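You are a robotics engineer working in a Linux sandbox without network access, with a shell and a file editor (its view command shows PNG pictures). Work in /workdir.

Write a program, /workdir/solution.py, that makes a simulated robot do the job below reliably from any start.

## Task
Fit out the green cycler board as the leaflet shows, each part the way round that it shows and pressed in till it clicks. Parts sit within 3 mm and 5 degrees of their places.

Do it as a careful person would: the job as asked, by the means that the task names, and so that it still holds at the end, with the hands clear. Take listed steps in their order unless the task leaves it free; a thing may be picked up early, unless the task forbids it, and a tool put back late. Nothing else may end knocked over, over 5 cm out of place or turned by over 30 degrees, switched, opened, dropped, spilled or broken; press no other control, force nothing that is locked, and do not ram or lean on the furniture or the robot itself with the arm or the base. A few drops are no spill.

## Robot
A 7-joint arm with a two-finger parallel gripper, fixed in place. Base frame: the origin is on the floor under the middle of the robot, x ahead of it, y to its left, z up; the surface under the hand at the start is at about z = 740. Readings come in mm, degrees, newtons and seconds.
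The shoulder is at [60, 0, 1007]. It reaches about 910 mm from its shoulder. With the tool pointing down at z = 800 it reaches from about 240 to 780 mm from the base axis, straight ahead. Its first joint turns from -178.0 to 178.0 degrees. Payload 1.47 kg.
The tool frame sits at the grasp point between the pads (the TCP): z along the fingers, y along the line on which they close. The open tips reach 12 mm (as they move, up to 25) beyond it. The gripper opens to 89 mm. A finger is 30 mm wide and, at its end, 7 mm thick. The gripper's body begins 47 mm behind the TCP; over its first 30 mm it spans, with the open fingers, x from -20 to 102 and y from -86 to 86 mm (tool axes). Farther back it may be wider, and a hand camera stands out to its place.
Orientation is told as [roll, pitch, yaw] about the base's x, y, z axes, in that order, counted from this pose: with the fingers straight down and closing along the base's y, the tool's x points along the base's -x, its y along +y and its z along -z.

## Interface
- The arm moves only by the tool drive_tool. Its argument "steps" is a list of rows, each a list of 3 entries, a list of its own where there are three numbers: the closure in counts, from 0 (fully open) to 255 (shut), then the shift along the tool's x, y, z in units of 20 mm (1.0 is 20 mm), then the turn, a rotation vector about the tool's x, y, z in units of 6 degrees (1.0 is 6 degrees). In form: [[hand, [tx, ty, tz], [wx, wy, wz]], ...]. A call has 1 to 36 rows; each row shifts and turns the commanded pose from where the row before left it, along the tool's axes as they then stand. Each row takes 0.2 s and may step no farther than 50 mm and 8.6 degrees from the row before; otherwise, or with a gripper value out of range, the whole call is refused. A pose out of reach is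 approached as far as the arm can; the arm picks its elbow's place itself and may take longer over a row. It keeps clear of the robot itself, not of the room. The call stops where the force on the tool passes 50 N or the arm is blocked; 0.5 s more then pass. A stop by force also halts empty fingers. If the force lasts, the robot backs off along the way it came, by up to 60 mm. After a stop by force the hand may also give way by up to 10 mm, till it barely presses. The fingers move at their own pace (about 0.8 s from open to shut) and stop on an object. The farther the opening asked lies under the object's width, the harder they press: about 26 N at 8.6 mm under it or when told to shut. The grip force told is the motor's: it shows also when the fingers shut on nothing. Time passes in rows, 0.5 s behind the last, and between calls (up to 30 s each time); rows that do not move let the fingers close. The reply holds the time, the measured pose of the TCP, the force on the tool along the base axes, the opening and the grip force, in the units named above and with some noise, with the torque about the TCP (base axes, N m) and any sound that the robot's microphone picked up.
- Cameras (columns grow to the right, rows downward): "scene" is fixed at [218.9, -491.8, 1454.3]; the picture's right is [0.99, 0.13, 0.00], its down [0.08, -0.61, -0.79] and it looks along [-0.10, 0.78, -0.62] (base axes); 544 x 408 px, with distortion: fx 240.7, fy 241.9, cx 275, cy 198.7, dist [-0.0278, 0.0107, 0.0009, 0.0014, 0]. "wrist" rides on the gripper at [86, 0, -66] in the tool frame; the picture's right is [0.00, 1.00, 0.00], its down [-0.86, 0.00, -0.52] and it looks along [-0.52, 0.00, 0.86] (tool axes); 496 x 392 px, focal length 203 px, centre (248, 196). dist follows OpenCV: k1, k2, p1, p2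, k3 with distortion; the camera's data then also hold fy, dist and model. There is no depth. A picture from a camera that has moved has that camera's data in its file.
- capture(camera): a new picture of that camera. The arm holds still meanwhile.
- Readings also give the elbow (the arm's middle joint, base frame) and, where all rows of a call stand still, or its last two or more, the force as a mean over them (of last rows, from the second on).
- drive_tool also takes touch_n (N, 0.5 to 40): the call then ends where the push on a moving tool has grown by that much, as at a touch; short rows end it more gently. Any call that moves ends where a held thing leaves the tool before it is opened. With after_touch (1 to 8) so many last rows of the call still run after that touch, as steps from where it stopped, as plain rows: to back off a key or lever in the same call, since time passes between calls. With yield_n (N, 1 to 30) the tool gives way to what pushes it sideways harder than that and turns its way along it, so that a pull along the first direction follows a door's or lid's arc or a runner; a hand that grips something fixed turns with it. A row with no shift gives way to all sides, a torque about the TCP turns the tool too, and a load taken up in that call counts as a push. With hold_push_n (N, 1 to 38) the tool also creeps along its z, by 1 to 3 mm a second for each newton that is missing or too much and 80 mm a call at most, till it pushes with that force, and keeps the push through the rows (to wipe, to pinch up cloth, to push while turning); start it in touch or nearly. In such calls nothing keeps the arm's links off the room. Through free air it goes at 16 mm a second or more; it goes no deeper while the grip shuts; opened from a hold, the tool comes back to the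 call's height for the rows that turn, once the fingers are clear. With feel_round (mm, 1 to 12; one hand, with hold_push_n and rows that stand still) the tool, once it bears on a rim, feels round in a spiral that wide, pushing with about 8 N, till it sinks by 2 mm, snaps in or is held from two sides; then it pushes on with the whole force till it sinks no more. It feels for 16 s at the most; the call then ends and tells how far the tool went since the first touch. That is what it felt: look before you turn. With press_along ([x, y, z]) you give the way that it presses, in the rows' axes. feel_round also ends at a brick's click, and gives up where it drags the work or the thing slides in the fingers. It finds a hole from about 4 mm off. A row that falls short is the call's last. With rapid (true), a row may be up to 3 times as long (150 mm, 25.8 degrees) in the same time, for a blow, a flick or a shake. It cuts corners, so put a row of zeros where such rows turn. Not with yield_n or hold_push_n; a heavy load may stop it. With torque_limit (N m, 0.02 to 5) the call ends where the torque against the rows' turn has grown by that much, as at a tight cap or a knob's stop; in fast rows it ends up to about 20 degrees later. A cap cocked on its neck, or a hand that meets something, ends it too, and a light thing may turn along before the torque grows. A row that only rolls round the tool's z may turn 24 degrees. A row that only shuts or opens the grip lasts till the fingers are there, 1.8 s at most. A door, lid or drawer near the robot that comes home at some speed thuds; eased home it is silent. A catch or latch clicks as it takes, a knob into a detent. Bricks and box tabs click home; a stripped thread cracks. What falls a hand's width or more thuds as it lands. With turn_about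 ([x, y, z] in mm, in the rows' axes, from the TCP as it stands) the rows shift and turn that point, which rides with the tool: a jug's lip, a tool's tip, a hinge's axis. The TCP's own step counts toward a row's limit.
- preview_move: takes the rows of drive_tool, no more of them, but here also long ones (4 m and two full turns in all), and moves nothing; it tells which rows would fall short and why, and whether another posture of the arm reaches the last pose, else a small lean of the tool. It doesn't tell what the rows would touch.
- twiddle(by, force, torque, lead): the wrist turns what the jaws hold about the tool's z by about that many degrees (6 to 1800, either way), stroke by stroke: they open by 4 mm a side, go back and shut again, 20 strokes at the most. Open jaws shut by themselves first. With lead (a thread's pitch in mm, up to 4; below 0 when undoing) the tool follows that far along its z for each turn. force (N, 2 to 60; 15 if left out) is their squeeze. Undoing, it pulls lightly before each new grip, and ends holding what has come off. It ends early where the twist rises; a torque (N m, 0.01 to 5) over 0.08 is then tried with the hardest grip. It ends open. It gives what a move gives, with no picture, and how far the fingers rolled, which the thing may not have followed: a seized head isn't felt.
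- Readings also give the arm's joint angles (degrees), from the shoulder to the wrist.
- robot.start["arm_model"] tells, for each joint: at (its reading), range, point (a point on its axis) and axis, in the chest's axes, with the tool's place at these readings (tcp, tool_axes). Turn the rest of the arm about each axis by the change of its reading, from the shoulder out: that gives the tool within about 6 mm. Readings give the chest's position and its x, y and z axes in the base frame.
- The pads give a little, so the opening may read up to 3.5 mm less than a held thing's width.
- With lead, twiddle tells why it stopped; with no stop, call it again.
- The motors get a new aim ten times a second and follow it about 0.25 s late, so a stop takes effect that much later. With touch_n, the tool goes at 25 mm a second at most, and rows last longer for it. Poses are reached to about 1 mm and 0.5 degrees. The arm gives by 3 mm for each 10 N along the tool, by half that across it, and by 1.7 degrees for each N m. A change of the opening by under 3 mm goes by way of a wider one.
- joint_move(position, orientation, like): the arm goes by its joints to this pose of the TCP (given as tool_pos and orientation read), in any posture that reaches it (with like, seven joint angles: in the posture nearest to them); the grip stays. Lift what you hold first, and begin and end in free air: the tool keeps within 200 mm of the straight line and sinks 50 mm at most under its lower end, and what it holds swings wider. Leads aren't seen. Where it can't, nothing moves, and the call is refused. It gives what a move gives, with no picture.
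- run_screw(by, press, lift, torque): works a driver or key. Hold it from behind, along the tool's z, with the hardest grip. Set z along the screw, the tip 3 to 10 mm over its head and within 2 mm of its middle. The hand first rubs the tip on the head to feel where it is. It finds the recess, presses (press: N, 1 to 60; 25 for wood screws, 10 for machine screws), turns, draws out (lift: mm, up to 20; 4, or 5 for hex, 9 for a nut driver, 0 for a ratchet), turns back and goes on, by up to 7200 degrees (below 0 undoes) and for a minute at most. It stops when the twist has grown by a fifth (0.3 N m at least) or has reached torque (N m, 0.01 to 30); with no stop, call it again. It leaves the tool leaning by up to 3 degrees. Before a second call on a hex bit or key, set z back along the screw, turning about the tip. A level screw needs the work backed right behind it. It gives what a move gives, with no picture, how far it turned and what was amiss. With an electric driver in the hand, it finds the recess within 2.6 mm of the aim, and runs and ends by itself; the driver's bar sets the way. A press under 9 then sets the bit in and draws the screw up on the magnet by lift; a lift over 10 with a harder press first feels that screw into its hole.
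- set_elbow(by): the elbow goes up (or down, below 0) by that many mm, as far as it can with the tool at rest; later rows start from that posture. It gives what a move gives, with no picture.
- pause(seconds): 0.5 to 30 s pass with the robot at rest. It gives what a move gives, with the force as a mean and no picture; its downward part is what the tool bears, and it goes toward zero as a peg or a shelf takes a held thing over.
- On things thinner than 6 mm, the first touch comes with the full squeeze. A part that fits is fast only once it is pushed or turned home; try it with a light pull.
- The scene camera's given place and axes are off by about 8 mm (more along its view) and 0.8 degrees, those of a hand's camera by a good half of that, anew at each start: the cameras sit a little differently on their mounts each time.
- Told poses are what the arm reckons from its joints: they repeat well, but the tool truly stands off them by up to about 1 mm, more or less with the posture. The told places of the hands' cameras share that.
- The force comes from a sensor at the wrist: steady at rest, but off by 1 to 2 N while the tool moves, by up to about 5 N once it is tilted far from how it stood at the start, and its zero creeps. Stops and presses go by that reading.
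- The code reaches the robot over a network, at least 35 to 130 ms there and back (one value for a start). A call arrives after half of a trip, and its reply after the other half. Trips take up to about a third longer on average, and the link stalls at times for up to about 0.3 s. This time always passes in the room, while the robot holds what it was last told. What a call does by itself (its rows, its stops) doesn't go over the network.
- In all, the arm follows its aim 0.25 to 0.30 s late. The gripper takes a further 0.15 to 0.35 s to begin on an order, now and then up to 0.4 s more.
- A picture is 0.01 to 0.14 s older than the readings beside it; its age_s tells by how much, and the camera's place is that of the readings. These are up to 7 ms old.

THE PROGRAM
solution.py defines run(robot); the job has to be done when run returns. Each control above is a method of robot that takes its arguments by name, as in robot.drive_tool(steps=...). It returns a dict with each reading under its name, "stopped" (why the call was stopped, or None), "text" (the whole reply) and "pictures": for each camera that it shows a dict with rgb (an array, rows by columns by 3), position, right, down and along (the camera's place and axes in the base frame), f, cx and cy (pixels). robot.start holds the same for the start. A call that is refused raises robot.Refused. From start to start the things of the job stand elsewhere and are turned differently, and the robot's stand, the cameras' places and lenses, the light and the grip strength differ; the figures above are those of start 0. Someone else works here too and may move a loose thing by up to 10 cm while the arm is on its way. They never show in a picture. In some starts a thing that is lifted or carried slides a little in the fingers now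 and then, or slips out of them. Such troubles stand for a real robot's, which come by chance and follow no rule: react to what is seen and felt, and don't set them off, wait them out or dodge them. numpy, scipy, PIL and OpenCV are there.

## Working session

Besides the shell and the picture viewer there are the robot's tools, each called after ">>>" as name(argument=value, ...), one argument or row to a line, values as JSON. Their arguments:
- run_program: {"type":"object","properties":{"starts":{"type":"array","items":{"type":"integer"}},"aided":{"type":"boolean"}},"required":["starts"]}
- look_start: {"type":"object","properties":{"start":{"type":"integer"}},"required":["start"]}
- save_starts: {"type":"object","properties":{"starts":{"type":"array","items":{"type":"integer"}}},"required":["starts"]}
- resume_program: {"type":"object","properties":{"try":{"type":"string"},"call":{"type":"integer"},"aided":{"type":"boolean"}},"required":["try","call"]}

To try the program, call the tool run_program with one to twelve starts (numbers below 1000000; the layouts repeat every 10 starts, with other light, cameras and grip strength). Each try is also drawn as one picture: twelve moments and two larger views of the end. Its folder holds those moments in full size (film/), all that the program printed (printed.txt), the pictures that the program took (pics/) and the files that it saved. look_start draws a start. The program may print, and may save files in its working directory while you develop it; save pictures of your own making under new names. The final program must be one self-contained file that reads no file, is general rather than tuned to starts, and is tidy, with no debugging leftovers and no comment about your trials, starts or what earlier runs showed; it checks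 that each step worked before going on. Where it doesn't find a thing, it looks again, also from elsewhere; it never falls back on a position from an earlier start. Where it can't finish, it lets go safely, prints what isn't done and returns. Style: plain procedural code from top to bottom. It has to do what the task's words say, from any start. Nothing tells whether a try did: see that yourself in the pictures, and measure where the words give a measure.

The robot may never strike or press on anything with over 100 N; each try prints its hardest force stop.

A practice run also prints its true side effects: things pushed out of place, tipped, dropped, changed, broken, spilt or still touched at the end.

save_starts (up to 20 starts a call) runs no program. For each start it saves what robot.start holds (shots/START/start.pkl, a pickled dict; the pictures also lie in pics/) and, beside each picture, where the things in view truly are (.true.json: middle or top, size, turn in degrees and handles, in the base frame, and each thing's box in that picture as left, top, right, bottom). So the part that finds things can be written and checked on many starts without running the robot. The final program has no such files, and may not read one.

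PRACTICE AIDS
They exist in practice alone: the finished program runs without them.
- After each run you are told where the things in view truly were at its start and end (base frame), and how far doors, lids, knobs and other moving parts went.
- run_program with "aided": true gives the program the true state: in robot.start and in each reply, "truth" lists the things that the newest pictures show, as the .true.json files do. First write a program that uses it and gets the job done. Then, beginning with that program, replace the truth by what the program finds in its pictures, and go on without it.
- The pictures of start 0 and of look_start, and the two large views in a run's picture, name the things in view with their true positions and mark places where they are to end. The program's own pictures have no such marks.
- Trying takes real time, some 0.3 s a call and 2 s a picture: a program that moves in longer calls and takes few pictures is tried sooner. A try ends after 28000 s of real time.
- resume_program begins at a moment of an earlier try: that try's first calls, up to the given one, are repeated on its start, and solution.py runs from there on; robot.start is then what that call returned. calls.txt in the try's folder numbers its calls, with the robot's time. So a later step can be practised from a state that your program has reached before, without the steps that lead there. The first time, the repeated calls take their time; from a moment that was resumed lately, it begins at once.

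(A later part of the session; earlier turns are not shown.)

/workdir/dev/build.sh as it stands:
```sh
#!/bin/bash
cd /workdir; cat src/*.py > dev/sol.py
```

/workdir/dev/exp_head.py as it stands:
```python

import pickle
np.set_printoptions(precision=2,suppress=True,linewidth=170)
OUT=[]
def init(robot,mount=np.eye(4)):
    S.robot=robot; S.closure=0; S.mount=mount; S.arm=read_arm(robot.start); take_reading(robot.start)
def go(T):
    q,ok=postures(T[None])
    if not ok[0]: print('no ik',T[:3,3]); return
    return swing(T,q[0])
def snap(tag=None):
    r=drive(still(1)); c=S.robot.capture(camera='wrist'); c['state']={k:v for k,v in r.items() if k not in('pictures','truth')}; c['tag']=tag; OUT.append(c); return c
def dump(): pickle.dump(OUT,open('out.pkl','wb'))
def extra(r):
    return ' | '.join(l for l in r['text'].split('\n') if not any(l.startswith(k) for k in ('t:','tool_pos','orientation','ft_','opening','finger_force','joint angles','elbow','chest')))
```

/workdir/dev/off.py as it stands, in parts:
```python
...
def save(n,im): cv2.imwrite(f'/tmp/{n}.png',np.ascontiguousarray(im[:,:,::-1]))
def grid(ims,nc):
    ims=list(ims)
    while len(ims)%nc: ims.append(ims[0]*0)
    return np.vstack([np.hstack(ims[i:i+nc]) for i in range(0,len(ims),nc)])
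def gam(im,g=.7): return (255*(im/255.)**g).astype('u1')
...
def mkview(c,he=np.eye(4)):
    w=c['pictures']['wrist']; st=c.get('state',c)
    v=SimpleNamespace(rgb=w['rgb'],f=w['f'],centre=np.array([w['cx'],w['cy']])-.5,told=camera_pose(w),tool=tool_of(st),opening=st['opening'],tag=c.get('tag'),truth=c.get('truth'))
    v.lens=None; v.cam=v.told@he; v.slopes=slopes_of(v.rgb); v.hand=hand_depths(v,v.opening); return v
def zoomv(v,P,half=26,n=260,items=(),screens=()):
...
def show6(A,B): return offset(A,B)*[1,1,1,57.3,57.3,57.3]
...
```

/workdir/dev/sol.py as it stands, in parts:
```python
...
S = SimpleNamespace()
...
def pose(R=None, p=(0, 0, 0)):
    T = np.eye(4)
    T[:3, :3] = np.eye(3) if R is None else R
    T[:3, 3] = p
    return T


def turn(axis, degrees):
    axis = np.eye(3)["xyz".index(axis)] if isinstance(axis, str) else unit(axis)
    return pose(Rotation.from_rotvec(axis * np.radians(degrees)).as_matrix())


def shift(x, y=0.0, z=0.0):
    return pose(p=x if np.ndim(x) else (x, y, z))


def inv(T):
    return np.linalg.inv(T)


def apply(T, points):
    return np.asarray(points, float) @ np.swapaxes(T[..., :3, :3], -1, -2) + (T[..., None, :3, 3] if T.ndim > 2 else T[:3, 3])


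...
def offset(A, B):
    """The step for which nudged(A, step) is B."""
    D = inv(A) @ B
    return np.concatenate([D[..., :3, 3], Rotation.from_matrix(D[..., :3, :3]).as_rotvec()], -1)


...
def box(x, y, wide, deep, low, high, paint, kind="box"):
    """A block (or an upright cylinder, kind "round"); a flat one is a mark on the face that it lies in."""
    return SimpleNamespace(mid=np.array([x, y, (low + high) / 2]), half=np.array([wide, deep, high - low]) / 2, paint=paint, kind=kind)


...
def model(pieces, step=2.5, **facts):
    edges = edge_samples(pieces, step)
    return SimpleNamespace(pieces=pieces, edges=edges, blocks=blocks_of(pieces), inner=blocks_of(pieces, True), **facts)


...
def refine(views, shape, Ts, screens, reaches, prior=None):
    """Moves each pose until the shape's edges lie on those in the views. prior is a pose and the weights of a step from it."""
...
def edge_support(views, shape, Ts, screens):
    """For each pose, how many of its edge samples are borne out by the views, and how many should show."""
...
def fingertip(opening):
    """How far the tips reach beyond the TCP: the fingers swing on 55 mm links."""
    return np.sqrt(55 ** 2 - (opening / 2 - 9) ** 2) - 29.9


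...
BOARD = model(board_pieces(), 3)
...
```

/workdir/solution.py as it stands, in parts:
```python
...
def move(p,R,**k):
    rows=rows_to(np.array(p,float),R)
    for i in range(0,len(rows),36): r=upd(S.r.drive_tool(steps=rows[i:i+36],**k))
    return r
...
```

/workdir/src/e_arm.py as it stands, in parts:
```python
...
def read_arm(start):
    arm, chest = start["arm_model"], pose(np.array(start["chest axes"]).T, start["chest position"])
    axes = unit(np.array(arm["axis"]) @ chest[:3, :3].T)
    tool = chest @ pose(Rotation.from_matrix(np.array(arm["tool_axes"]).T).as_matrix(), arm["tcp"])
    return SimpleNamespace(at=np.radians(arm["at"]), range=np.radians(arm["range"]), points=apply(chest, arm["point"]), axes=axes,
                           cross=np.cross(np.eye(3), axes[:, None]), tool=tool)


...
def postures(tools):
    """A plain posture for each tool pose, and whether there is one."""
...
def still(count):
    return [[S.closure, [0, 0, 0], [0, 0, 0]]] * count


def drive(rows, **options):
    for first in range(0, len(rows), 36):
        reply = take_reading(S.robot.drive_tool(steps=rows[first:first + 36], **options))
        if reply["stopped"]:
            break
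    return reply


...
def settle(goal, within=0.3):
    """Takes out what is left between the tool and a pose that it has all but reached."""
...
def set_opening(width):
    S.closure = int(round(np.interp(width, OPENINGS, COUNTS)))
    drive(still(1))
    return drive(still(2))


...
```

View /workdir/runs/007_start7/pics/000_wrist.png

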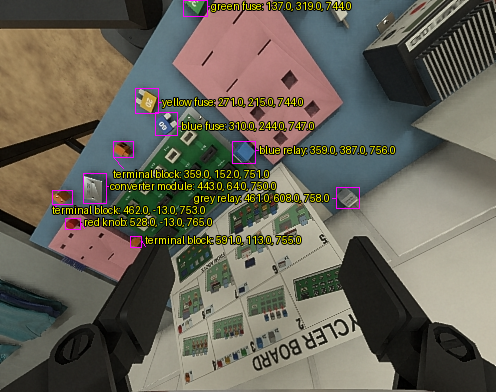

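```bash
cd /workdir; python - <<'EOF'
import pickle,numpy as np
np.set_printoptions(precision=2,suppress=True)
d=pickle.load(open('/workdir/dev/inst2.pkl','rb'))
print(type(d))
for k,x in (d.items() if isinstance(d,dict) else enumerate(d)):
    print(k,x if not isinstance(x,dict) else x)
cal=pickle.load(open('/workdir/dev/cal.pkl','rb')); print(cal[7])
EOF
```

```text
<class 'dict'>
9 [('relay', array([[  0.02,   0.31,  -0.95, 382.68],
       [  0.02,  -0.95,  -0.31, 137.6 ],
       [ -1.  ,  -0.02,  -0.02, 754.19],
       [  0.  ,   0.  ,   0.  ,   1.  ]]), 9), ('conv', array([[ -0.41,   0.9 ,  -0.14, 442.35],
       [ -0.89,  -0.43,  -0.13, 104.94],
       [ -0.17,   0.07,   0.98, 752.13],
       [  0.  ,   0.  ,   0.  ,   1.  ]]), 9), ('disp', array([[ -0.99,   0.14,  -0.03, 516.33],
       [ -0.09,  -0.77,  -0.63,  59.2 ],
       [ -0.11,  -0.62,   0.77, 752.76],
       [  0.  ,   0.  ,   0.  ,   1.  ]]), 9), ('knob', array([[  0.08,   0.55,  -0.83, 584.78],
       [  0.14,   0.82,   0.55,  85.55],
       [  0.99,  -0.17,  -0.01, 750.64],
       [  0.  ,   0.  ,   0.  ,   1.  ]]), 9), ('term', array([[  0.37,   0.93,  -0.  , 307.48],
       [ -0.93,   0.37,  -0.  , 192.46],
       [ -0.  ,   0.  ,   1.  , 748.8 ],
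       [  0.  ,   0.  ,   0.  ,   1.  ]]), 9), ('fuse', array([[ -0.84,   0.01,   0.55, 250.77],
       [  0.55,   0.01,   0.84, 242.68],
       [  0.  ,   1.  ,  -0.01, 744.49],
       [  0.  ,   0.  ,   0.  ,   1.  ]]), 9), ('term', array([[   0.89,   -0.01,    0.45,  655.71],
       [   0.45,    0.  ,   -0.89, -105.44],
       [   0.01,    1.  ,    0.  ,  749.36],
       [   0.  ,    0.  ,    0.  ,    1.  ]]), 9)]
7 [('conv', array([[  0.93,   0.36,  -0.  , 442.98],
       [ -0.36,   0.93,  -0.  ,  64.7 ],
       [  0.  ,   0.  ,   1.  , 746.82],
       [  0.  ,   0.  ,   0.  ,   1.  ]]), 7), ('term', array([[  0.  ,   0.75,  -0.66, 362.02],
       [  0.01,  -0.66,  -0.75, 155.99],
       [ -1.  ,  -0.  ,  -0.01, 750.56],
       [  0.  ,   0.  ,   0.  ,   1.  ]]), 7), ('relay', array([[ -0.84,  -0.54,  -0.02, 128.59],
       [  0.54,  -0.84,  -0.01, 459.76],
       [ -0.01,  -0.02,   1.  , 749.67],
       [  0.  ,   0.  ,   0.  ,   1.  ]]), 7), ('relay', array([[  0.68,  -0.74,  -0.01, 110.01],
       [  0.74,   0.68,   0.  , 354.9 ],
       [  0.  ,  -0.01,   1.  , 749.86],
       [  0.  ,   0.  ,   0.  ,   1.  ]]), 7), ('sink', array([[  0.75,  -0.56,   0.35, 670.15],
       [  0.66,   0.64,  -0.4 , -76.46],
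       [  0.  ,   0.53,   0.85, 748.54],
       [  0.  ,   0.  ,   0.  ,   1.  ]]), 7)]
(array([[  0.71,   0.71,   0.  , 457.59],
       [ -0.71,   0.71,   0.  , 235.88],
       [  0.  ,   0.  ,   1.  , 740.19],
       [  0.  ,   0.  ,   0.  ,   1.  ]]), array([[ 1.  , -0.  ,  0.  , -5.32],
       [ 0.  ,  1.  , -0.01,  2.61],
       [-0.  ,  0.01,  1.  ,  5.4 ],
       [ 0.  ,  0.  ,  0.  ,  1.  ]]))
```

```bash
cd /workdir; cat > /tmp/exp.py <<'EOF'
def run(robot):
    cal=pickle.load(open('/workdir/dev/cal.pkl','rb'))[7]; B=cal[0]; init(robot,cal[1])
    P=pickle.load(open('/workdir/dev/inst2.pkl','rb'))[7][2][1]
    P=shift(P[0,3],P[1,3],750)@turn('z',np.degrees(np.arctan2(P[1,0],P[0,0])))
    seat=B@shift(-125,45,27)
    tip=fingertip(27)
    for s in (1,-1):
        G=pose(np.array([[0,s,0],[s,0,0],[0,0,-1.]]),(0,0,6+tip))
        print(s,postures(np.array([P@G,seat@G])))
    G=pose(np.array([[0,1,0],[1,0,0],[0,0,-1.]]),(0,0,6+tip))
    set_opening(42)
    go(shift(0,0,100)@P@G); snap()
    move(shift(0,0,30)@P@G); settle(shift(0,0,30)@P@G); snap()
    r=move(P@G,stride=5,touch_n=5); print(extra(r),show(P@G)); settle(P@G)
    r=set_opening(0); print(r['opening'],r['finger_force'],r['ft_force'],show(P@G),extra(r)); snap()
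    move(shift(0,0,100)@P@G); snap()
    go(shift(0,0,80)@seat@G); snap()
    for e in [(3,0),(2,0),(1.5,0),(1,0),(-1,0),(-1.5,0),(-2,0),(0,3),(0,2),(0,1.5),(0,1),(0,-1),(0,-1.5),(0,-2),(0,0)]:
        T=seat@shift(e[0],e[1],0)@G
        move(shift(0,0,13)@T); settle(shift(0,0,13)@T); f0=S.force; a=show(shift(0,0,13)@T)
        if e==(0,0): snap()
        r=move(shift(0,0,4)@T,stride=1.5,touch_n=6); r2=drive(still(3))
        print(e,a[:2],'->',show(T),B[:3,:3].T@(S.force-f0),r['stopped'] is not None,r.get('sound'))
        move(shift(0,0,16)@S.tool)
    T=seat@G
    move(shift(0,0,13)@T); settle(shift(0,0,13)@T); f0=S.force
    for k in range(24):
        r=drive([[S.closure,[0,0,.05],[0,0,0]]]+still(3)); print(k,show(T)[:3],B[:3,:3].T@(S.force-f0),extra(r)[:80] if 'ound' in r['text'] else '')
        if (S.force-f0)[2]>30: break
    print(r.keys()); snap()
    set_opening(42); move(shift(0,0,60)@T); snap(); dump()
def show(T):
    B=turn('z',-45)
    return np.r_[B[:3,:3].T@(S.tool-T)[:3,3],np.degrees(offset(T,S.tool)[3:])]
EOF
cat > dev/mkexp.sh <<'EOF'
#!/bin/bash
cd /workdir; dev/build.sh; cat dev/sol.py dev/exp_head.py ${1:-/tmp/exp.py} > solution.py
EOF
chmod +x dev/mkexp.sh; dev/mkexp.sh
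```

```text
(no output)
```

>>> run_program(
  starts=[7],
  aided=true,
)

```text
start 7: the program ran to its end; ended at 200 s after 181 calls; force stops 0; side effects: none; picture: runs/008_start7/film.png
truly, at the start (base frame, mm): blue relay middle [359.0, 387.0, 756.0], turned 44.0 degrees; red fuse middle [68.0, 385.0, 744.0], turned -43.0 degrees; terminal block middle [591.0, 113.0, 755.0], turned 134.0 degrees; grey relay middle [110.0, 354.0, 758.0], turned -42.0 degrees; yellow fuse middle [271.0, 215.0, 744.0], turned -33.0 degrees; terminal block middle [359.0, 152.0, 751.0], turned -94.0 degrees; grey relay middle [461.0, 608.0, 758.0], turned 143.0 degrees; blue fuse middle [310.0, 244.0, 747.0], turned 34.0 degrees; terminal block middle [757.0, 123.0, 753.0], turned -135.0 degrees; blue relay middle [128.0, 459.0, 758.0], turned 147.0 degrees; green fuse middle [137.0, 319.0, 744.0], turned 52.0 degrees; terminal block middle [462.0, -13.0, 753.0], turned 28.0 degrees; converter module middle [443.0, 64.0, 750.0], turned -21.0 degrees; display module middle [800.0, 148.0, 750.0], turned -26.0 degrees; red knob middle [528.0, -13.0, 765.0], turned -144.0 degrees; white knob middle [761.0, 49.0, 765.0], turned 160.0 degrees
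truly, at the end (base frame, mm): blue relay middle [359.0, 387.0, 756.0], turned 44.0 degrees; red fuse middle [68.0, 385.0, 744.0], turned -43.0 degrees; terminal block middle [591.0, 113.0, 755.0], turned 134.0 degrees; grey relay middle [110.0, 354.0, 758.0], turned -42.0 degrees; yellow fuse middle [271.0, 215.0, 744.0], turned -33.0 degrees; terminal block middle [359.0, 152.0, 751.0], turned -94.0 degrees; blue fuse middle [310.0, 244.0, 747.0], turned 34.0 degrees; terminal block middle [757.0, 123.0, 753.0], turned -135.0 degrees; blue relay middle [401.0, 356.0, 776.0], turned -45.0 degrees; green fuse middle [137.0, 319.0, 744.0], turned 52.0 degrees; terminal block middle [462.0, -13.0, 753.0], turned 28.0 degrees; converter module middle [443.0, 64.0, 750.0], turned -21.0 degrees; display module middle [800.0, 148.0, 750.0], turned -26.0 degrees; red knob middle [528.0, -13.0, 765.0], turned -144.0 degrees; white knob middle [761.0, 49.0, 765.0], turned 160.0 degrees; heat sink middle [672.0, -79.0, 753.0], turned -138.0 degrees
.06] -> [-0.13  0.51 10.9  -0.1   0.   -0.02] [ 0.21 -0.07  0.2 ] True None
(1, 0) [0.08 0.08] -> [ 0.08  0.08 10.8  -0.1   0.   -0.12] [-0.42 -0.14  0.4 ] True None
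(-1, 0) [0.53 0.5 ] -> [-0.18 -0.2  10.5   0.2  -0.4  -0.02] [ 0.28 -0.71  0.3 ] True None
(-1.5, 0) [0.46 0.08] -> [ 0.39  0.43 10.8  -0.1   0.1  -0.02] [ 0.   -0.14  0.7 ] True None
(-2, 0) [-0.52 -0.56] -> [ 0.11 -0.06 10.9   0.3  -0.   -0.02] [-0.14  0.42  0.5 ] True None
(0, 3) [-0.12 -0.02] -> [-0.05  0.62 10.7   0.2  -0.   -0.02] [-0.07 -0.07  0.5 ] True None
(0, 2) [ 0.09 -0.22] -> [ 0.02 -0.01 10.8   0.2   0.2  -0.02] [ 0.28 -0.14  0.6 ] True None
(0, 1.5) [0.44 0.49] -> [ 0.16  0.77 10.7   0.2   0.3  -0.02] [-0.14 -0.28  0.1 ] True None
(0, 1) [ 0.02 -0.14] -> [-0.12  0.71 10.7  -0.   -0.2  -0.12] [ 0.28 -0.28  0.4 ] True None
(0, -1) [-0.54 -0.4 ] -> [ 0.59 -0.97  9.9  -0.   -0.4  -0.02] [ 0.5  -2.62 -0.1 ] True None
(0, -1.5) [-0.26 -0.04] -> [ 0.45  0.24 10.4  -0.1   0.   -0.02] [2.26 0.71 0.4 ] True None
(0, -2) [-0.18 -0.18] -> [ 0.66 -0.6   9.8   0.    0.    0.28] [ 0.07 -0.21  0.1 ] True None
(0, 0) [-0.4   0.58] -> [-0.26 -0.13 10.7   0.    0.   -0.22] [-0.28 -0.42  0.2 ] True None
0 [ 0.24 -0.2  11.8 ] [-0.14  0.14  0.1 ] 
1 [ 0.09 -0.34 10.5 ] [-0.21  0.07  0.1 ] 
2 [ 0.09 -0.48 10.1 ] [-0.21 -1.06  2.4 ] 
3 [-0.19 -0.62 10.2 ] [ 0.43 -3.11  5.1 ] 
4 [ 0.8  -1.61  8.2 ] [ 0.29 -3.39  3.2 ] 
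5 [ 0.73 -1.69  7.7 ] [ 0.86 -4.81  4.5 ] 
6 [ 0.66 -1.61  6.5 ] [ 0.93 -5.02  4.9 ] 
7 [ 0.66 -1.76  5.8 ] [ 1.21 -5.44  5.8 ] 
8 [ 0.66 -1.76  5.6 ] [ 1.28 -5.51  6.4 ] 
9 [ 0.8  -1.76  5.  ] [ 1.29 -6.22  7.5 ] 
10 [ 0.87 -1.69  4.5 ] [ 1.29 -6.5   8.4 ] 
11 [ 0.38 -1.76  2.1 ] [ 0.86 -6.08  6.  ] 
12 [ 0.66 -1.76  1.7 ] [ 0.72 -6.08  6.1 ] 
13 [ 0.59 -1.69  0.9 ] [ 0.93 -7.    7.2 ] 
14 [ 0.59 -1.69  0.9 ] [ 0.79 -7.71  8.8 ] 
15 [ 0.59 -1.69  0.9 ] [ 0.94 -8.7  10.8 ] 
16 [ 0.66 -1.76  0.8 ] [ 1.01 -9.76 12.8 ] 
17 [ 0.66 -1.76  0.8 ] [  1.01 -10.89  14.8 ] 
18 [ 0.66 -1.76  0.8 ] [  0.94 -12.09  16.8 ] 
19 [ 0.66 -1.76  0.8 ] [  1.09 -13.08  18.8 ] 
20 [ 0.66 -1.76  0.8 ] [  1.09 -14.07  20.8 ] 
21 [ 0.66 -1.76  0.8 ] [  1.09 -15.06  22.8 ] 
22 [ 0.59 -1.69  0.8 ] [  1.24 -16.19  24.7 ] 
23 [ 0.59 -1.54  0.4 ] [  1.45 -16.4   25.9 ] 
dict_keys(['stopped', 'text', 't', 'tool_pos', 'orientation', 'ft_force', 'mean force', 'ft_torque', 'opening', 'finger_force', 'joint angles', 'elbow', "joints allow a turn about the tool's z of", 'chest position', 'chest axes', 'truth', 'pictures'])
```

```bash
cd /workdir; head -12 runs/008_start7/printed.txt; cat > /tmp/v.py <<'EOF'
import sys; sys.path.insert(0,'/workdir/dev')
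from off import *
o=pickle.load(open(sys.argv[1]+'/out.pkl','rb'))
save('a',grid([gam(c['pictures']['wrist']['rgb']) for c in o],int(sys.argv[2]) if len(sys.argv)>2 else 3))
EOF
cp /tmp/v.py dev/v.py; python dev/v.py runs/008_start7 3
```

```text
1 (array([[ 1.42,  0.3 , -0.  ,  2.26,  0.  ,  0.58, -2.71],
       [ 0.81,  0.33, -0.  ,  2.15,  0.  ,  0.66,  0.02]]), array([ True,  True]))
-1 (array([[ 1.42,  0.3 , -0.  ,  2.26,  0.  ,  0.58,  0.43],
       [ 0.54,  0.34,  0.27,  2.14, -0.15,  0.67, -2.93]]), array([ True, False]))
joints allow a turn about the tool's z of: [360.0, -60.0] [ 0.05 -0.31 -0.62  0.2  -0.3  -0.02]
27.2 27.7 [0.5, 0.1, -0.1] [-0.02  0.04  0.38 -0.1  -0.3  -0.22] mean force: [0.42, 0.01, -0.1] | joints allow a turn about the tool's z of: [360.0, -60.0]
(3, 0) [0.63 0.23] -> [ 0.56  0.16 10.9  -0.2   0.1   0.18] [0.  0.  0.5] True None
(2, 0) [0.14 0.58] -> [-0.07  0.37 10.7   0.    0.5  -0.02] [-0.28 -0.14  0.1 ] True None
(1.5, 0) [-0.27 -0.06] -> [-0.13  0.51 10.9  -0.1   0.   -0.02] [ 0.21 -0.07  0.2 ] True None
(1, 0) [0.08 0.08] -> [ 0.08  0.08 10.8  -0.1   0.   -0.12] [-0.42 -0.14  0.4 ] True None
(-1, 0) [0.53 0.5 ] -> [-0.18 -0.2  10.5   0.2  -0.4  -0.02] [ 0.28 -0.71  0.3 ] True None
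(-1.5, 0) [0.46 0.08] -> [ 0.39  0.43 10.8  -0.1   0.1  -0.02] [ 0.   -0.14  0.7 ] True None
```

View /tmp/a.png

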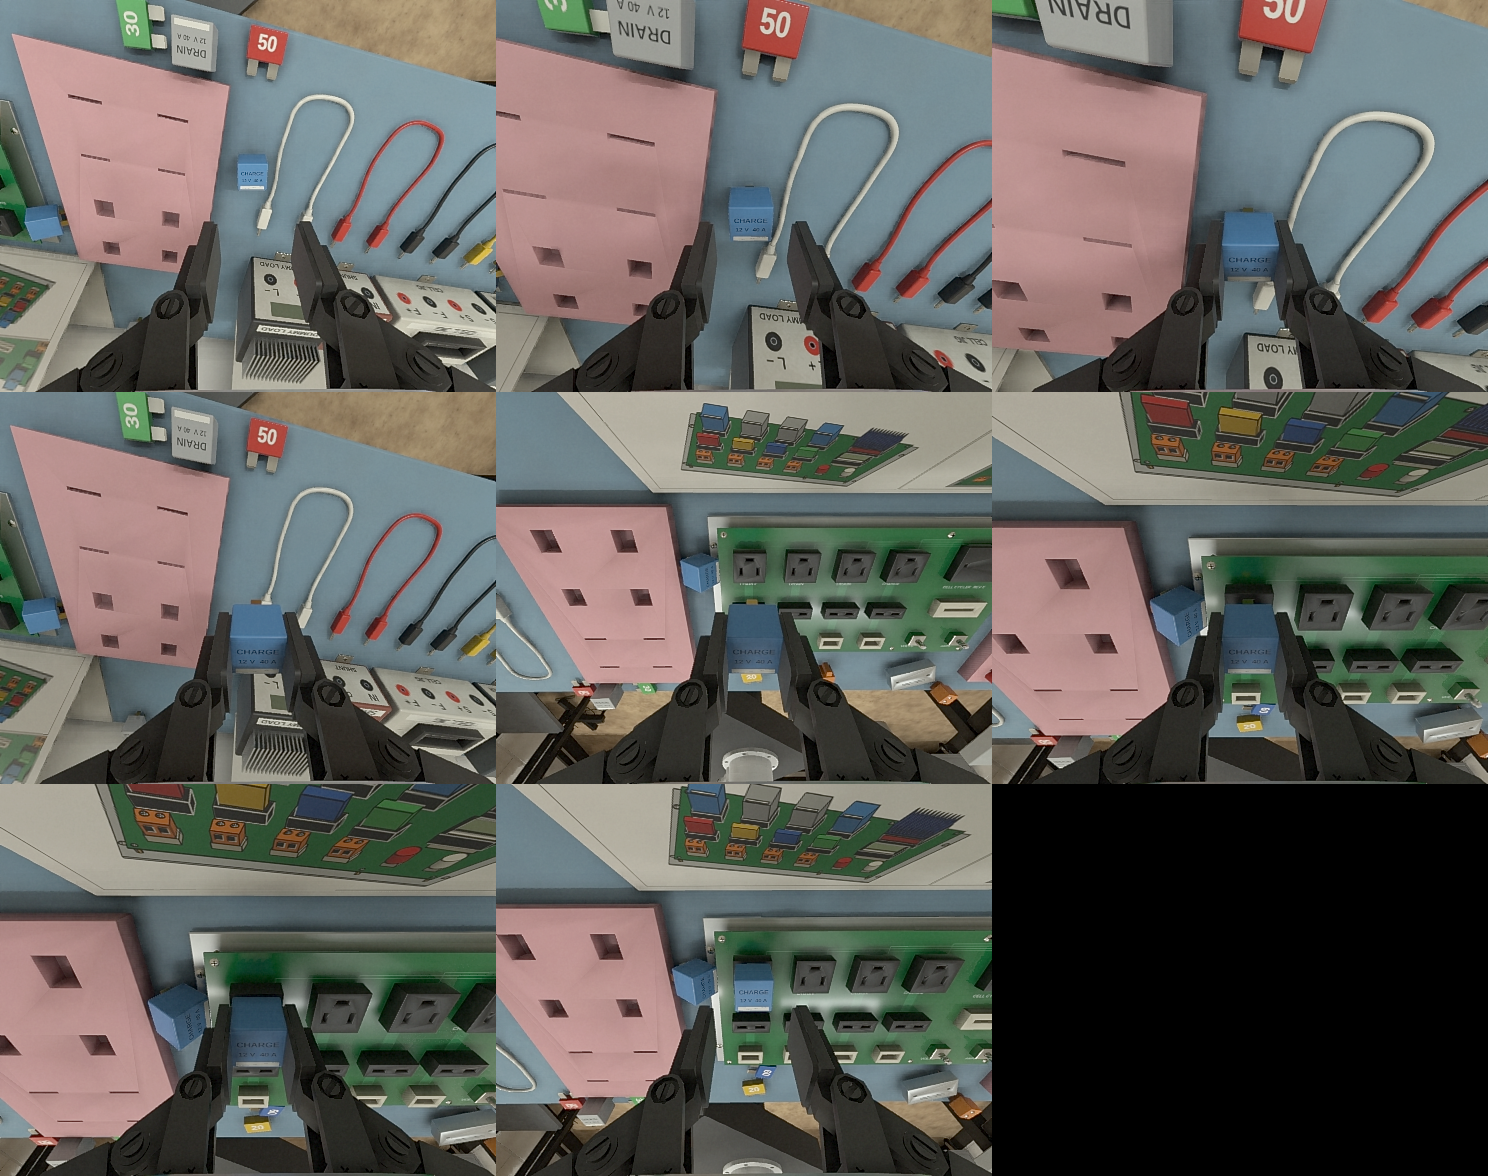

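```bash
cd /workdir; grep -n -i -E "click|sound|heard" runs/008_start7/calls.txt | head; sed -n '1,32p' runs/008_start7/calls.txt | cut -c1-150; tail -12 runs/008_start7/calls.txt | cut -c1-200
```

```text
1 1.6 s drive_tool
2 2.6 s drive_tool
3 4.0 s joint_move
4 4.8 s drive_tool
5 4.8 s capture
6 6.2 s drive_tool
7 7.2 s drive_tool
8 8.2 s drive_tool
9 9.2 s drive_tool
10 10.1 s drive_tool
11 10.9 s drive_tool
12 11.0 s capture
13 13.2 s drive_tool
14 14.2 s drive_tool
15 15.3 s drive_tool
16 16.3 s drive_tool
17 17.3 s drive_tool
18 19.2 s drive_tool
19 20.2 s drive_tool
20 21.1 s drive_tool
21 21.1 s capture
22 22.7 s drive_tool
23 23.5 s drive_tool
24 23.5 s capture
25 27.6 s joint_move
26 28.3 s drive_tool
27 28.4 s capture
28 29.8 s drive_tool
29 30.8 s drive_tool
30 31.7 s drive_tool
31 32.7 s drive_tool
32 33.7 s drive_tool
170 188.8 s drive_tool
171 190.2 s drive_tool
172 191.6 s drive_tool
173 193.0 s drive_tool
174 194.4 s drive_tool
175 195.2 s drive_tool
176 195.2 s capture
177 196.8 s drive_tool
178 197.8 s drive_tool
179 199.2 s drive_tool
180 200.0 s drive_tool
181 200.1 s capture
```

```bash
cd /workdir; cat > /tmp/exp.py <<'EOF'
def run(robot):
    cal=pickle.load(open('/workdir/dev/cal.pkl','rb'))[7]; B=cal[0]
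    S.robot=robot; S.closure=255; S.mount=cal[1]; S.arm=read_arm(pickle.load(open('/workdir/shots/7/start.pkl','rb'))); drive(still(1))
    seat=B@shift(-125,45,27); tip=fingertip(27)
    G=pose(np.array([[0,1,0],[1,0,0],[0,0,-1.]]),(0,0,6+tip))
    def rep(n,r): print(n,round(r['t'],1),show(seat@G),B[:3,:3].T@S.force,'|',extra(r)[:260].replace("joints allow a turn about the tool's z of",''))
    T=seat@shift(0.5,1,0)@G
    move(shift(0,0,13)@T); settle(shift(0,0,13)@T)
    rep('touch',move(shift(0,0,4)@T,stride=1.5,touch_n=4))
    rep('feel',drive(still(10),hold_push_n=25,feel_round=4)); snap()
    rep('still',drive(still(3)))
    rep('push',drive(still(15),hold_push_n=35)); snap()
    rep('still',drive(still(3)))
    for i in range(14):
        rep('pull',drive([[S.closure,[0,0,-.1],[0,0,0]]]+still(3)))
    snap(); dump()
def show(T):
    B=turn('z',-45)
    return np.r_[B[:3,:3].T@(S.tool-T)[:3,3],np.degrees(offset(T,S.tool)[3:])]
EOF
dev/mkexp.sh
```

```text
(no output)
```

>>> resume_program(
  try="008_start7",
  call=26,
  aided=true,
)

```text
start 7: the program ran to its end; ended at 72 s after 31 calls; force stops 0; side effects: cycler relay is still touched; picture: runs/009_start7/film.png
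truly, at the start (base frame, mm): blue relay middle [359.0, 387.0, 756.0], turned 44.0 degrees; red fuse middle [68.0, 385.0, 744.0], turned -43.0 degrees; terminal block middle [591.0, 113.0, 755.0], turned 134.0 degrees; grey relay middle [110.0, 354.0, 758.0], turned -42.0 degrees; yellow fuse middle [271.0, 215.0, 744.0], turned -33.0 degrees; terminal block middle [359.0, 152.0, 751.0], turned -94.0 degrees; grey relay middle [461.0, 608.0, 758.0], turned 143.0 degrees; blue fuse middle [310.0, 244.0, 747.0], turned 34.0 degrees; terminal block middle [757.0, 123.0, 753.0], turned -135.0 degrees; blue relay middle [128.0, 459.0, 758.0], turned 147.0 degrees; green fuse middle [137.0, 319.0, 744.0], turned 52.0 degrees; terminal block middle [462.0, -13.0, 753.0], turned 28.0 degrees; converter module middle [443.0, 64.0, 750.0], turned -21.0 degrees; display module middle [800.0, 148.0, 750.0], turned -26.0 degrees; red knob middle [528.0, -13.0, 765.0], turned -144.0 degrees; white knob middle [761.0, 49.0, 765.0], turned 160.0 degrees
truly, at the end (base frame, mm): blue relay middle [359.0, 387.0, 756.0], turned 44.0 degrees; red fuse middle [68.0, 385.0, 744.0], turned -43.0 degrees; terminal block middle [591.0, 113.0, 755.0], turned 134.0 degrees; grey relay middle [110.0, 354.0, 758.0], turned -42.0 degrees; yellow fuse middle [271.0, 215.0, 744.0], turned -33.0 degrees; terminal block middle [359.0, 152.0, 751.0], turned -94.0 degrees; blue fuse middle [310.0, 244.0, 747.0], turned 34.0 degrees; terminal block middle [757.0, 123.0, 753.0], turned -135.0 degrees; blue relay middle [399.0, 354.0, 786.0], turned -45.0 degrees; green fuse middle [137.0, 319.0, 744.0], turned 52.0 degrees; terminal block middle [462.0, -13.0, 753.0], turned 28.0 degrees;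 converter module middle [443.0, 64.0, 750.0], turned -21.0 degrees; display module middle [800.0, 148.0, 750.0], turned -26.0 degrees; red knob middle [528.0, -13.0, 765.0], turned -144.0 degrees; white knob middle [761.0, 49.0, 765.0], turned 160.0 degrees; heat sink middle [672.0, -79.0, 753.0], turned -138.0 degrees
e tool changed by as much as was asked; the commanded pose now lies on the row's line, as far along as the tool got
feel 43.7 [ 0.45 -2.39  0.5  -0.2   0.1  -0.22] [0.14 0.14 0.7 ] | mean force: [-0.36, -1.02, 8.28] | : [210.0, -220.0] | the tool went since the first touch: [-2.6, -2.7, -10.3] | heard: snap | stopped in row 10: it sank and bears again, or is held from two sides; the commanded pose i
still 45.8 [ 0.45 -2.39  0.5  -0.2   0.1  -0.22] [0.28 0.   0.  ] | mean force: [0.14, -0.1, -0.06] | : [210.0, -220.0]
push 49.4 [ 0.45  0.44 -5.7  -0.1   0.3  -0.22] [  1.44 -14.    34.5 ] | mean force: [-8.1, -9.64, 29.92] | : [210.0, -220.0]
still 51.4 [ 0.45  0.44 -5.7  -0.1   0.3  -0.22] [  1.44 -14.    34.5 ] | mean force: [-8.96, -10.97, 34.48] | : [210.0, -220.0]
pull 52.8 [ 0.45  0.44 -5.7  -0.1   0.3  -0.22] [  1.23 -11.81  30.5 ] | mean force: [-7.62, -9.4, 30.18] | : [210.0, -220.0]
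pull 54.2 [ 0.45  0.44 -5.7  -0.1   0.3  -0.22] [  1.3  -11.03  28.4 ] | mean force: [-6.88, -8.69, 28.44] | : [210.0, -220.0]
pull 55.6 [ 0.45  0.44 -5.7  -0.1   0.3  -0.22] [ 1.15 -8.91 24.5 ] | mean force: [-5.47, -7.12, 24.43] | : [210.0, -220.0]
pull 56.9 [ 0.45  0.44 -5.7  -0.1   0.3  -0.22] [ 1.22 -6.86 20.5 ] | mean force: [-3.99, -5.59, 20.38] | : [210.0, -220.0]
pull 58.3 [ 0.45  0.44 -5.7  -0.1   0.3  -0.22] [ 1.07 -4.59 16.2 ] | mean force: [-2.56, -4.02, 16.31] | : [210.0, -220.0]
pull 59.7 [ 0.45  0.44 -5.7  -0.1   0.3  -0.22] [ 1.14 -2.54 12.2 ] | mean force: [-1.11, -2.47, 12.26] | : [210.0, -220.0]
pull 61.1 [ 0.45  0.44 -5.7  -0.1   0.3  -0.22] [ 0.99 -0.42  8.2 ] | mean force: [0.35, -0.98, 8.24] | : [210.0, -220.0]
pull 62.5 [ 0.45  0.44 -5.7  -0.1   0.3  -0.22] [0.63 1.63 4.2 ] | mean force: [1.74, 0.66, 4.21] | : [210.0, -220.0]
pull 63.9 [ 0.45  0.44 -5.7  -0.1   0.3  -0.12] [0.49 3.75 0.1 ] | mean force: [2.99, 2.24, 0.18] | : [210.0, -220.0]
pull 65.3 [ 0.45  0.29 -5.6  -0.2   0.5  -0.12] [ 0.48  5.59 -3.9 ] | mean force: [4.28, 3.7, -3.77] | : [210.0, -220.0]
pull 66.7 [ 0.45  0.29 -4.6  -0.2   0.6  -0.22] [ 0.2  7.  -6.7] | mean force: [5.14, 4.8, -6.68] | : [210.0, -220.0]
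pull 68.0 [ 0.52  0.08 -0.4  -0.2   0.6  -0.22] [-0.15  5.09 -3.4 ] | mean force: [4.48, 4.39, -5.27] | : [210.0, -220.0]
pull 69.4 [ 0.38  0.08  1.9  -0.2   0.5  -0.22] [ 0.35  3.75 -1.4 ] | mean force: [2.95, 2.6, -1.5] | : [210.0, -220.0] | heard: pop
pull 71.0 [ 0.66 -2.04  4.3  -0.2   0.1  -0.22] [-0.28  0.14  1.2 ] | mean force: [0.73, 0.75, 0.54] | : [210.0, -220.0]
```

```bash
cd /workdir
cat > /tmp/t.py <<'EOF'
import sys; sys.path.insert(0,'/workdir/dev')
from off import *
cal=pickle.load(open('dev/cal.pkl','rb'))[7]; B=cal[0]
V=[mkview(c,cal[1]) for c in pickle.load(open('runs/008_start7/out.pkl','rb'))]
def relay(w=26.6,h=25.8): return model([box(0,0,w,w,0,h,'b'),box(0,-10.5,22.4,3.4,h,h,'w')]+[box(s*8,-3,1,6.5,-10,0,'g') for s in(1,-1)]+[box(0,9,6.5,1,-10,0,'g')],2)
M=relay()
P=pickle.load(open('/workdir/dev/inst2.pkl','rb'))[7][2][1]
P=shift(P[0,3],P[1,3],750)@turn('z',np.degrees(np.arctan2(P[1,0],P[0,0])))
G=pose(np.array([[0,1,0],[1,0,0],[0,0,-1.]]),(0,0,6+fingertip(27)))
ims=[]
for i,v in enumerate(V):
    T0=P if i<2 else v.tool@inv(G) if i<7 else B@shift(-125,45,27)
    T=refine([v],M,T0[None],[],[4,4,3,2,2,2,2,2])[0]; print(i,show6(T0,T),np.divide(*edge_support([v],M,T[None],[])))
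    items=[(M,T0)]
    if i>=4:
        b=refine([v],BOARD,B[None],[(T,*M.blocks)],[4,4,3,2,2,2])[0]; print('   board',show6(B@shift(-125,45,27),b@shift(-125,45,27))); items.append((BOARD,B))
    ims.append(zoomv(v,apply(T,[0,0,8]),half=35,n=380,items=items))
save('a',grid(ims,4))
EOF
python /tmp/t.py
```

```text
0 [-0.55  0.05  0.88 -1.06  1.14 -0.6 ] [0.85]
1 [-0.52 -0.18  0.61 -1.66  0.68 -0.05] [0.81]
2 [ 0.39  0.22 -0.78  1.61 -0.5  -0.  ] [0.79]
3 [ 0.42 -0.21 -0.73  1.36 -0.39 -0.08] [0.81]
4 [-0.75  1.77 -0.58  1.51 -0.31 -0.43] [0.71]
   board [-0.15  0.15  0.16  0.1  -0.02 -0.06]
5 [-0.93  2.09 -0.2   1.2  -0.08 -0.34] [0.67]
   board [-0.29 -0.32  0.06  0.24 -0.07  0.08]
6 [-0.98  1.78 -0.09  1.22  0.36 -0.38] [0.66]
   board [-0.14 -0.18  0.    0.15 -0.05  0.03]
7 [-0.04  0.28  0.69  0.19 -0.26  0.35] [0.87]
   board [-0.19  0.25  0.43  0.24 -0.01  0.02]
```

View /tmp/a.png

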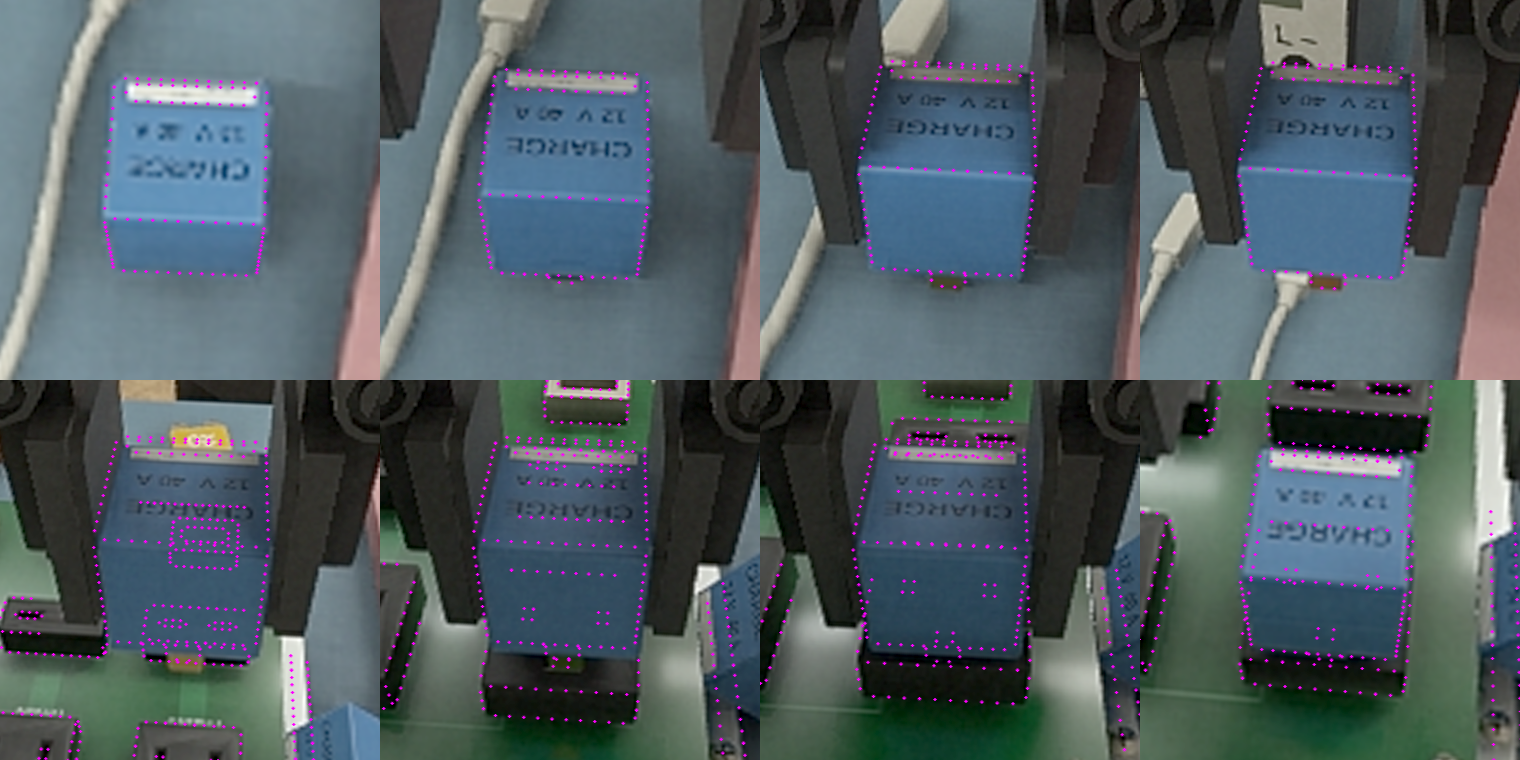

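```bash
cd /workdir; cat > /tmp/t.py <<'EOF'
import sys; sys.path.insert(0,'/workdir/dev')
from off import *
o=pickle.load(open('runs/008_start7/out.pkl','rb'))
ims=[cv2.resize(gam(o[i]['pictures']['wrist']['rgb'][190:340,170:340],.5),None,fx=3,fy=3,interpolation=cv2.INTER_CUBIC) for i in (2,3,4)]
for im in ims: im[:,::51]=(255,255,0)
print([(c['state']['opening'],c['state']['finger_force']) for c in o])
save('a',grid(ims,3))
for s in range(20):
    st=pickle.load(open(f'shots/{s}/start.pkl','rb')); w=st['pictures']['scene']; print(s,np.round(w['position']),np.round(w['along'],2),np.round(st['tool_pos']))
EOF
python /tmp/t.py
```

```text
[(41.6, 0.1), (41.6, 0.0), (27.2, 28.1), (27.2, 27.9), (27.2, 27.5), (26.8, 27.8), (26.8, 28.0), (42.0, 0.0)]
0 [ 219. -492. 1454.] [-0.1   0.78 -0.62] [ 386.  356. 1071.]
1 [  56.  645. 1294.] [ 0.54 -0.49 -0.69] [458. -69. 997.]
2 [ 225. -491. 1298.] [ 0.48  0.83 -0.27] [459. 272. 987.]
3 [ 398.  496. 1451.] [-0.15 -0.41 -0.9 ] [ 254.  351. 1079.]
4 [ 220. -640. 1296.] [ 0.04  0.91 -0.42] [ 378.  104. 1062.]
5 [  56.  498. 1453.] [ 0.62 -0.14 -0.77] [ 458.  -66. 1021.]
6 [ 226. -492. 1456.] [ 0.53  0.72 -0.44] [ 176.  356. 1041.]
7 [ 399. -642. 1454.] [-0.13  0.75 -0.65] [ 315.  396. 1074.]
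8 [ 221. -640. 1298.] [ 0.11  0.96 -0.25] [ 470.   63. 1087.]
9 [  56.  648. 1452.] [ 0.55 -0.17 -0.82] [ 408.  218. 1066.]
10 [ 222. -494. 1453.] [ 0.19  0.61 -0.77] [ 244.  353. 1041.]
11 [ 222.  496. 1291.] [ 0.14 -0.4  -0.91] [465. 122. 994.]
12 [ 400. -641. 1296.] [ 0.02  0.88 -0.48] [ 223.  324. 1048.]
13 [  58.  647. 1455.] [ 0.78 -0.27 -0.56] [ 465.  -10. 1057.]
14 [ 224. -641. 1296.] [ 0.37  0.82 -0.43] [ 278.  376. 1053.]
15 [ 220. -642. 1454.] [-0.05  0.76 -0.65] [ 418.  332. 1039.]
16 [ 222. -641. 1456.] [ 0.24  0.86 -0.45] [ 381.  368. 1017.]
17 [ 399.  496. 1451.] [-0.05 -0.33 -0.94] [ 180.  404. 1024.]
18 [ 225.  498. 1452.] [ 0.48 -0.15 -0.86] [ 373.  118. 1082.]
19 [ 222. -491. 1297.] [ 0.23  0.89 -0.39] [ 384.  349. 1008.]
```

View /tmp/a.png

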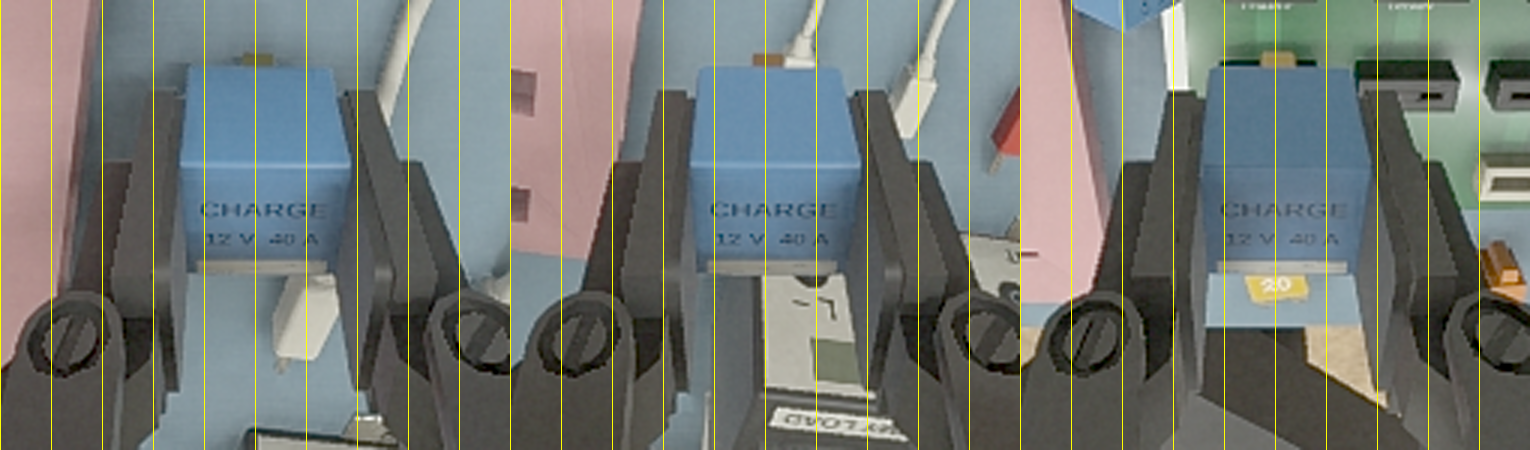

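```bash
cd /workdir; cat > /tmp/t.py <<'EOF'
import sys; sys.path.insert(0,'/workdir/dev')
from off import *
for f in ('runs/008_start7','runs/005_start7','runs/004_start23'):
    o=pickle.load(open(f+'/out.pkl','rb'))[:16]
    V=[mkview(c) for c in o]; M0=inv(V[0].tool)@V[0].told
    for v,c in zip(V,o):
        M=inv(v.tool)@v.told; st=c.get('state',c); print(M[:3,3],show6(M0,M)[3:],st['tool_pos'],st['orientation'],st['joint angles'][-1])
    print()
print(o[1]['pictures']['wrist'].keys(), o[1]['pictures']['wrist']['right'])
EOF
python /tmp/t.py
```

```text
[ 85.53   0.63 -66.2 ] [-0.  0.  0.] [128.1, 459.8, 880.6] [-0.3, 0.0, 57.0] -154.7
[ 85.42   0.37 -66.11] [-0.01 -0.01 -0.07] [128.6, 460.0, 811.6] [-0.1, 0.4, 56.9] -154.2
[ 85.67   0.48 -66.05] [ 0.09 -0.05 -0.01] [128.6, 459.8, 781.3] [0.1, -0.3, 57.2] -154.6
[ 85.47   0.5  -66.1 ] [ 0.05 -0.02  0.01] [128.8, 459.5, 880.6] [0.2, 0.2, 57.2] -155.6
[ 86.92  -0.58 -66.1 ] [0.18 0.01 0.07] [401.0, 356.6, 878.2] [0.1, 0.2, -134.9] 0.9
[ 86.98  -0.7  -66.3 ] [0.21 0.02 0.06] [401.4, 356.9, 810.7] [0.0, 0.0, -134.9] 2.7
[ 87.11  -0.54 -66.16] [ 0.21 -0.01  0.  ] [400.6, 354.7, 798.5] [-0.1, -0.5, -135.0] 2.6
[ 87.13  -0.37 -66.2 ] [0.14 0.03 0.03] [400.8, 358.2, 847.0] [0.0, 0.2, -135.2] 2.8

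[ 87.22   0.66 -65.79] [-0.  0. -0.] [462.9, 229.6, 833.3] [0.0, 16.1, -45.1] -124.6
[ 86.95  -0.54 -65.85] [ 0.14 -0.06  0.05] [444.3, 218.0, 847.7] [-0.1, 4.1, -135.2] -16.8
[ 85.7   -0.36 -66.11] [ 0.13 -0.16 -0.01] [435.0, 257.2, 866.9] [0.1, -7.9, 135.1] 70.7
[ 86.59   0.98 -66.26] [-0.02 -0.03  0.04] [501.3, 223.6, 886.8] [0.2, -19.7, -14.2] -115.0
[ 87.14   0.62 -66.49] [ 0.05 -0.06  0.1 ] [482.1, 25.3, 805.1] [-0.1, -29.9, -44.8] -65.4
[ 86.5    0.89 -66.02] [-0.05 -0.06  0.02] [496.7, 78.5, 805.4] [-0.1, -29.8, 14.7] 75.7
[ 85.88   0.1  -65.56] [-0.02 -0.1  -0.08] [456.5, 117.8, 805.4] [0.3, -29.7, 74.6] 61.3
[ 85.71  -0.64 -65.91] [ 0.08 -0.15 -0.03] [404.3, 103.4, 805.5] [0.0, -29.8, 135.0] 30.1
[ 86.4   -0.87 -66.3 ] [ 0.18 -0.05 -0.01] [388.9, 49.5, 805.7] [0.3, -29.9, -165.5] -2.6
[ 87.21  -0.39 -66.78] [ 0.08 -0.08  0.04] [428.2, 10.0, 805.0] [-0.1, -29.7, -105.0] -36.7
[ 87.22   0.35 -66.77] [ 0.06 -0.07  0.06] [398.4, 112.9, 806.4] [0.1, -29.9, -45.1] -56.2
[ 86.27   1.25 -65.99] [ 0.02 -0.15 -0.03] [412.9, 165.9, 805.5] [-0.2, -29.9, 15.2] -138.7
[ 85.7    0.13 -65.56] [ 0.04 -0.13 -0.03] [373.9, 205.7, 805.1] [0.1, -29.8, 75.0] 65.2
[ 85.71  -0.73 -66.23] [ 0.07 -0.14 -0.09] [319.2, 191.2, 805.2] [-0.1, -30.0, 134.9] 38.1
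[ 86.73  -1.26 -66.18] [ 0.11 -0.09 -0.02] [306.0, 136.7, 805.5] [0.3, -29.6, -165.4] 6.6
[ 87.43  -0.33 -66.45] [ 0.04 -0.09  0.01] [344.4, 97.5, 805.4] [0.2, -29.7, -105.2] -25.7

[ 85.99  -0.48 -65.75] [ 0. -0. -0.] [503.7, 1.8, 1008.8] [-0.2, -0.1, 0.3] -151.7
[ 85.52  -0.09 -66.42] [ 0.07  0.01 -0.07] [133.5, 559.8, 975.0] [0.1, 6.3, -45.1] -56.5
[ 85.9   -0.15 -66.07] [ 0.05  0.02 -0.06] [260.4, 432.6, 975.1] [-0.2, 6.3, -45.1] -75.5
[ 85.44  -0.25 -66.2 ] [ 0.08  0.01 -0.08] [401.5, 291.1, 975.1] [-0.1, 6.1, -45.1] -100.2
[ 85.84  -0.08 -66.02] [-0.01  0.04 -0.03] [543.1, 149.3, 975.2] [-0.2, 6.2, -45.1] -122.4
[ 85.81   0.09 -66.36] [ 0.05  0.01 -0.03] [670.9, 22.0, 975.4] [-0.1, 6.1, -44.9] -135.4
[ 85.61  -0.   -66.01] [ 0.03 -0.06 -0.04] [724.7, -88.8, 988.1] [0.0, -8.7, -45.0] -138.9
[ 87.33   0.49 -66.12] [ 0.04 -0.04 -0.03] [672.9, -8.2, 975.2] [0.0, 6.3, 135.0] 47.5
[ 87.26   0.14 -66.12] [ 0.07 -0.06 -0.04] [559.9, 105.3, 975.5] [0.0, 6.3, 135.0] 62.2
[ 86.89  -0.04 -65.96] [ 0.1   0.   -0.04] [418.8, 246.6, 974.9] [-0.1, 6.3, 135.0] 85.3
[ 87.13   0.17 -66.24] [ 0.09 -0.06 -0.06] [276.8, 387.5, 975.0] [-0.1, 6.3, 135.0] 111.1
[ 87.13   0.05 -66.24] [ 0.05  0.   -0.01] [135.1, 529.4, 975.2] [-0.2, 6.3, 135.0] 131.3
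[ 86.42   0.64 -66.14] [ 0.13  0.05 -0.09] [456.5, 301.4, 982.1] [0.0, 16.0, -135.0] -10.6

dict_keys(['position', 'right', 'down', 'along', 'f', 'cx', 'cy', 'age_s', 'rgb']) [0.71 0.71 0.  ]
```

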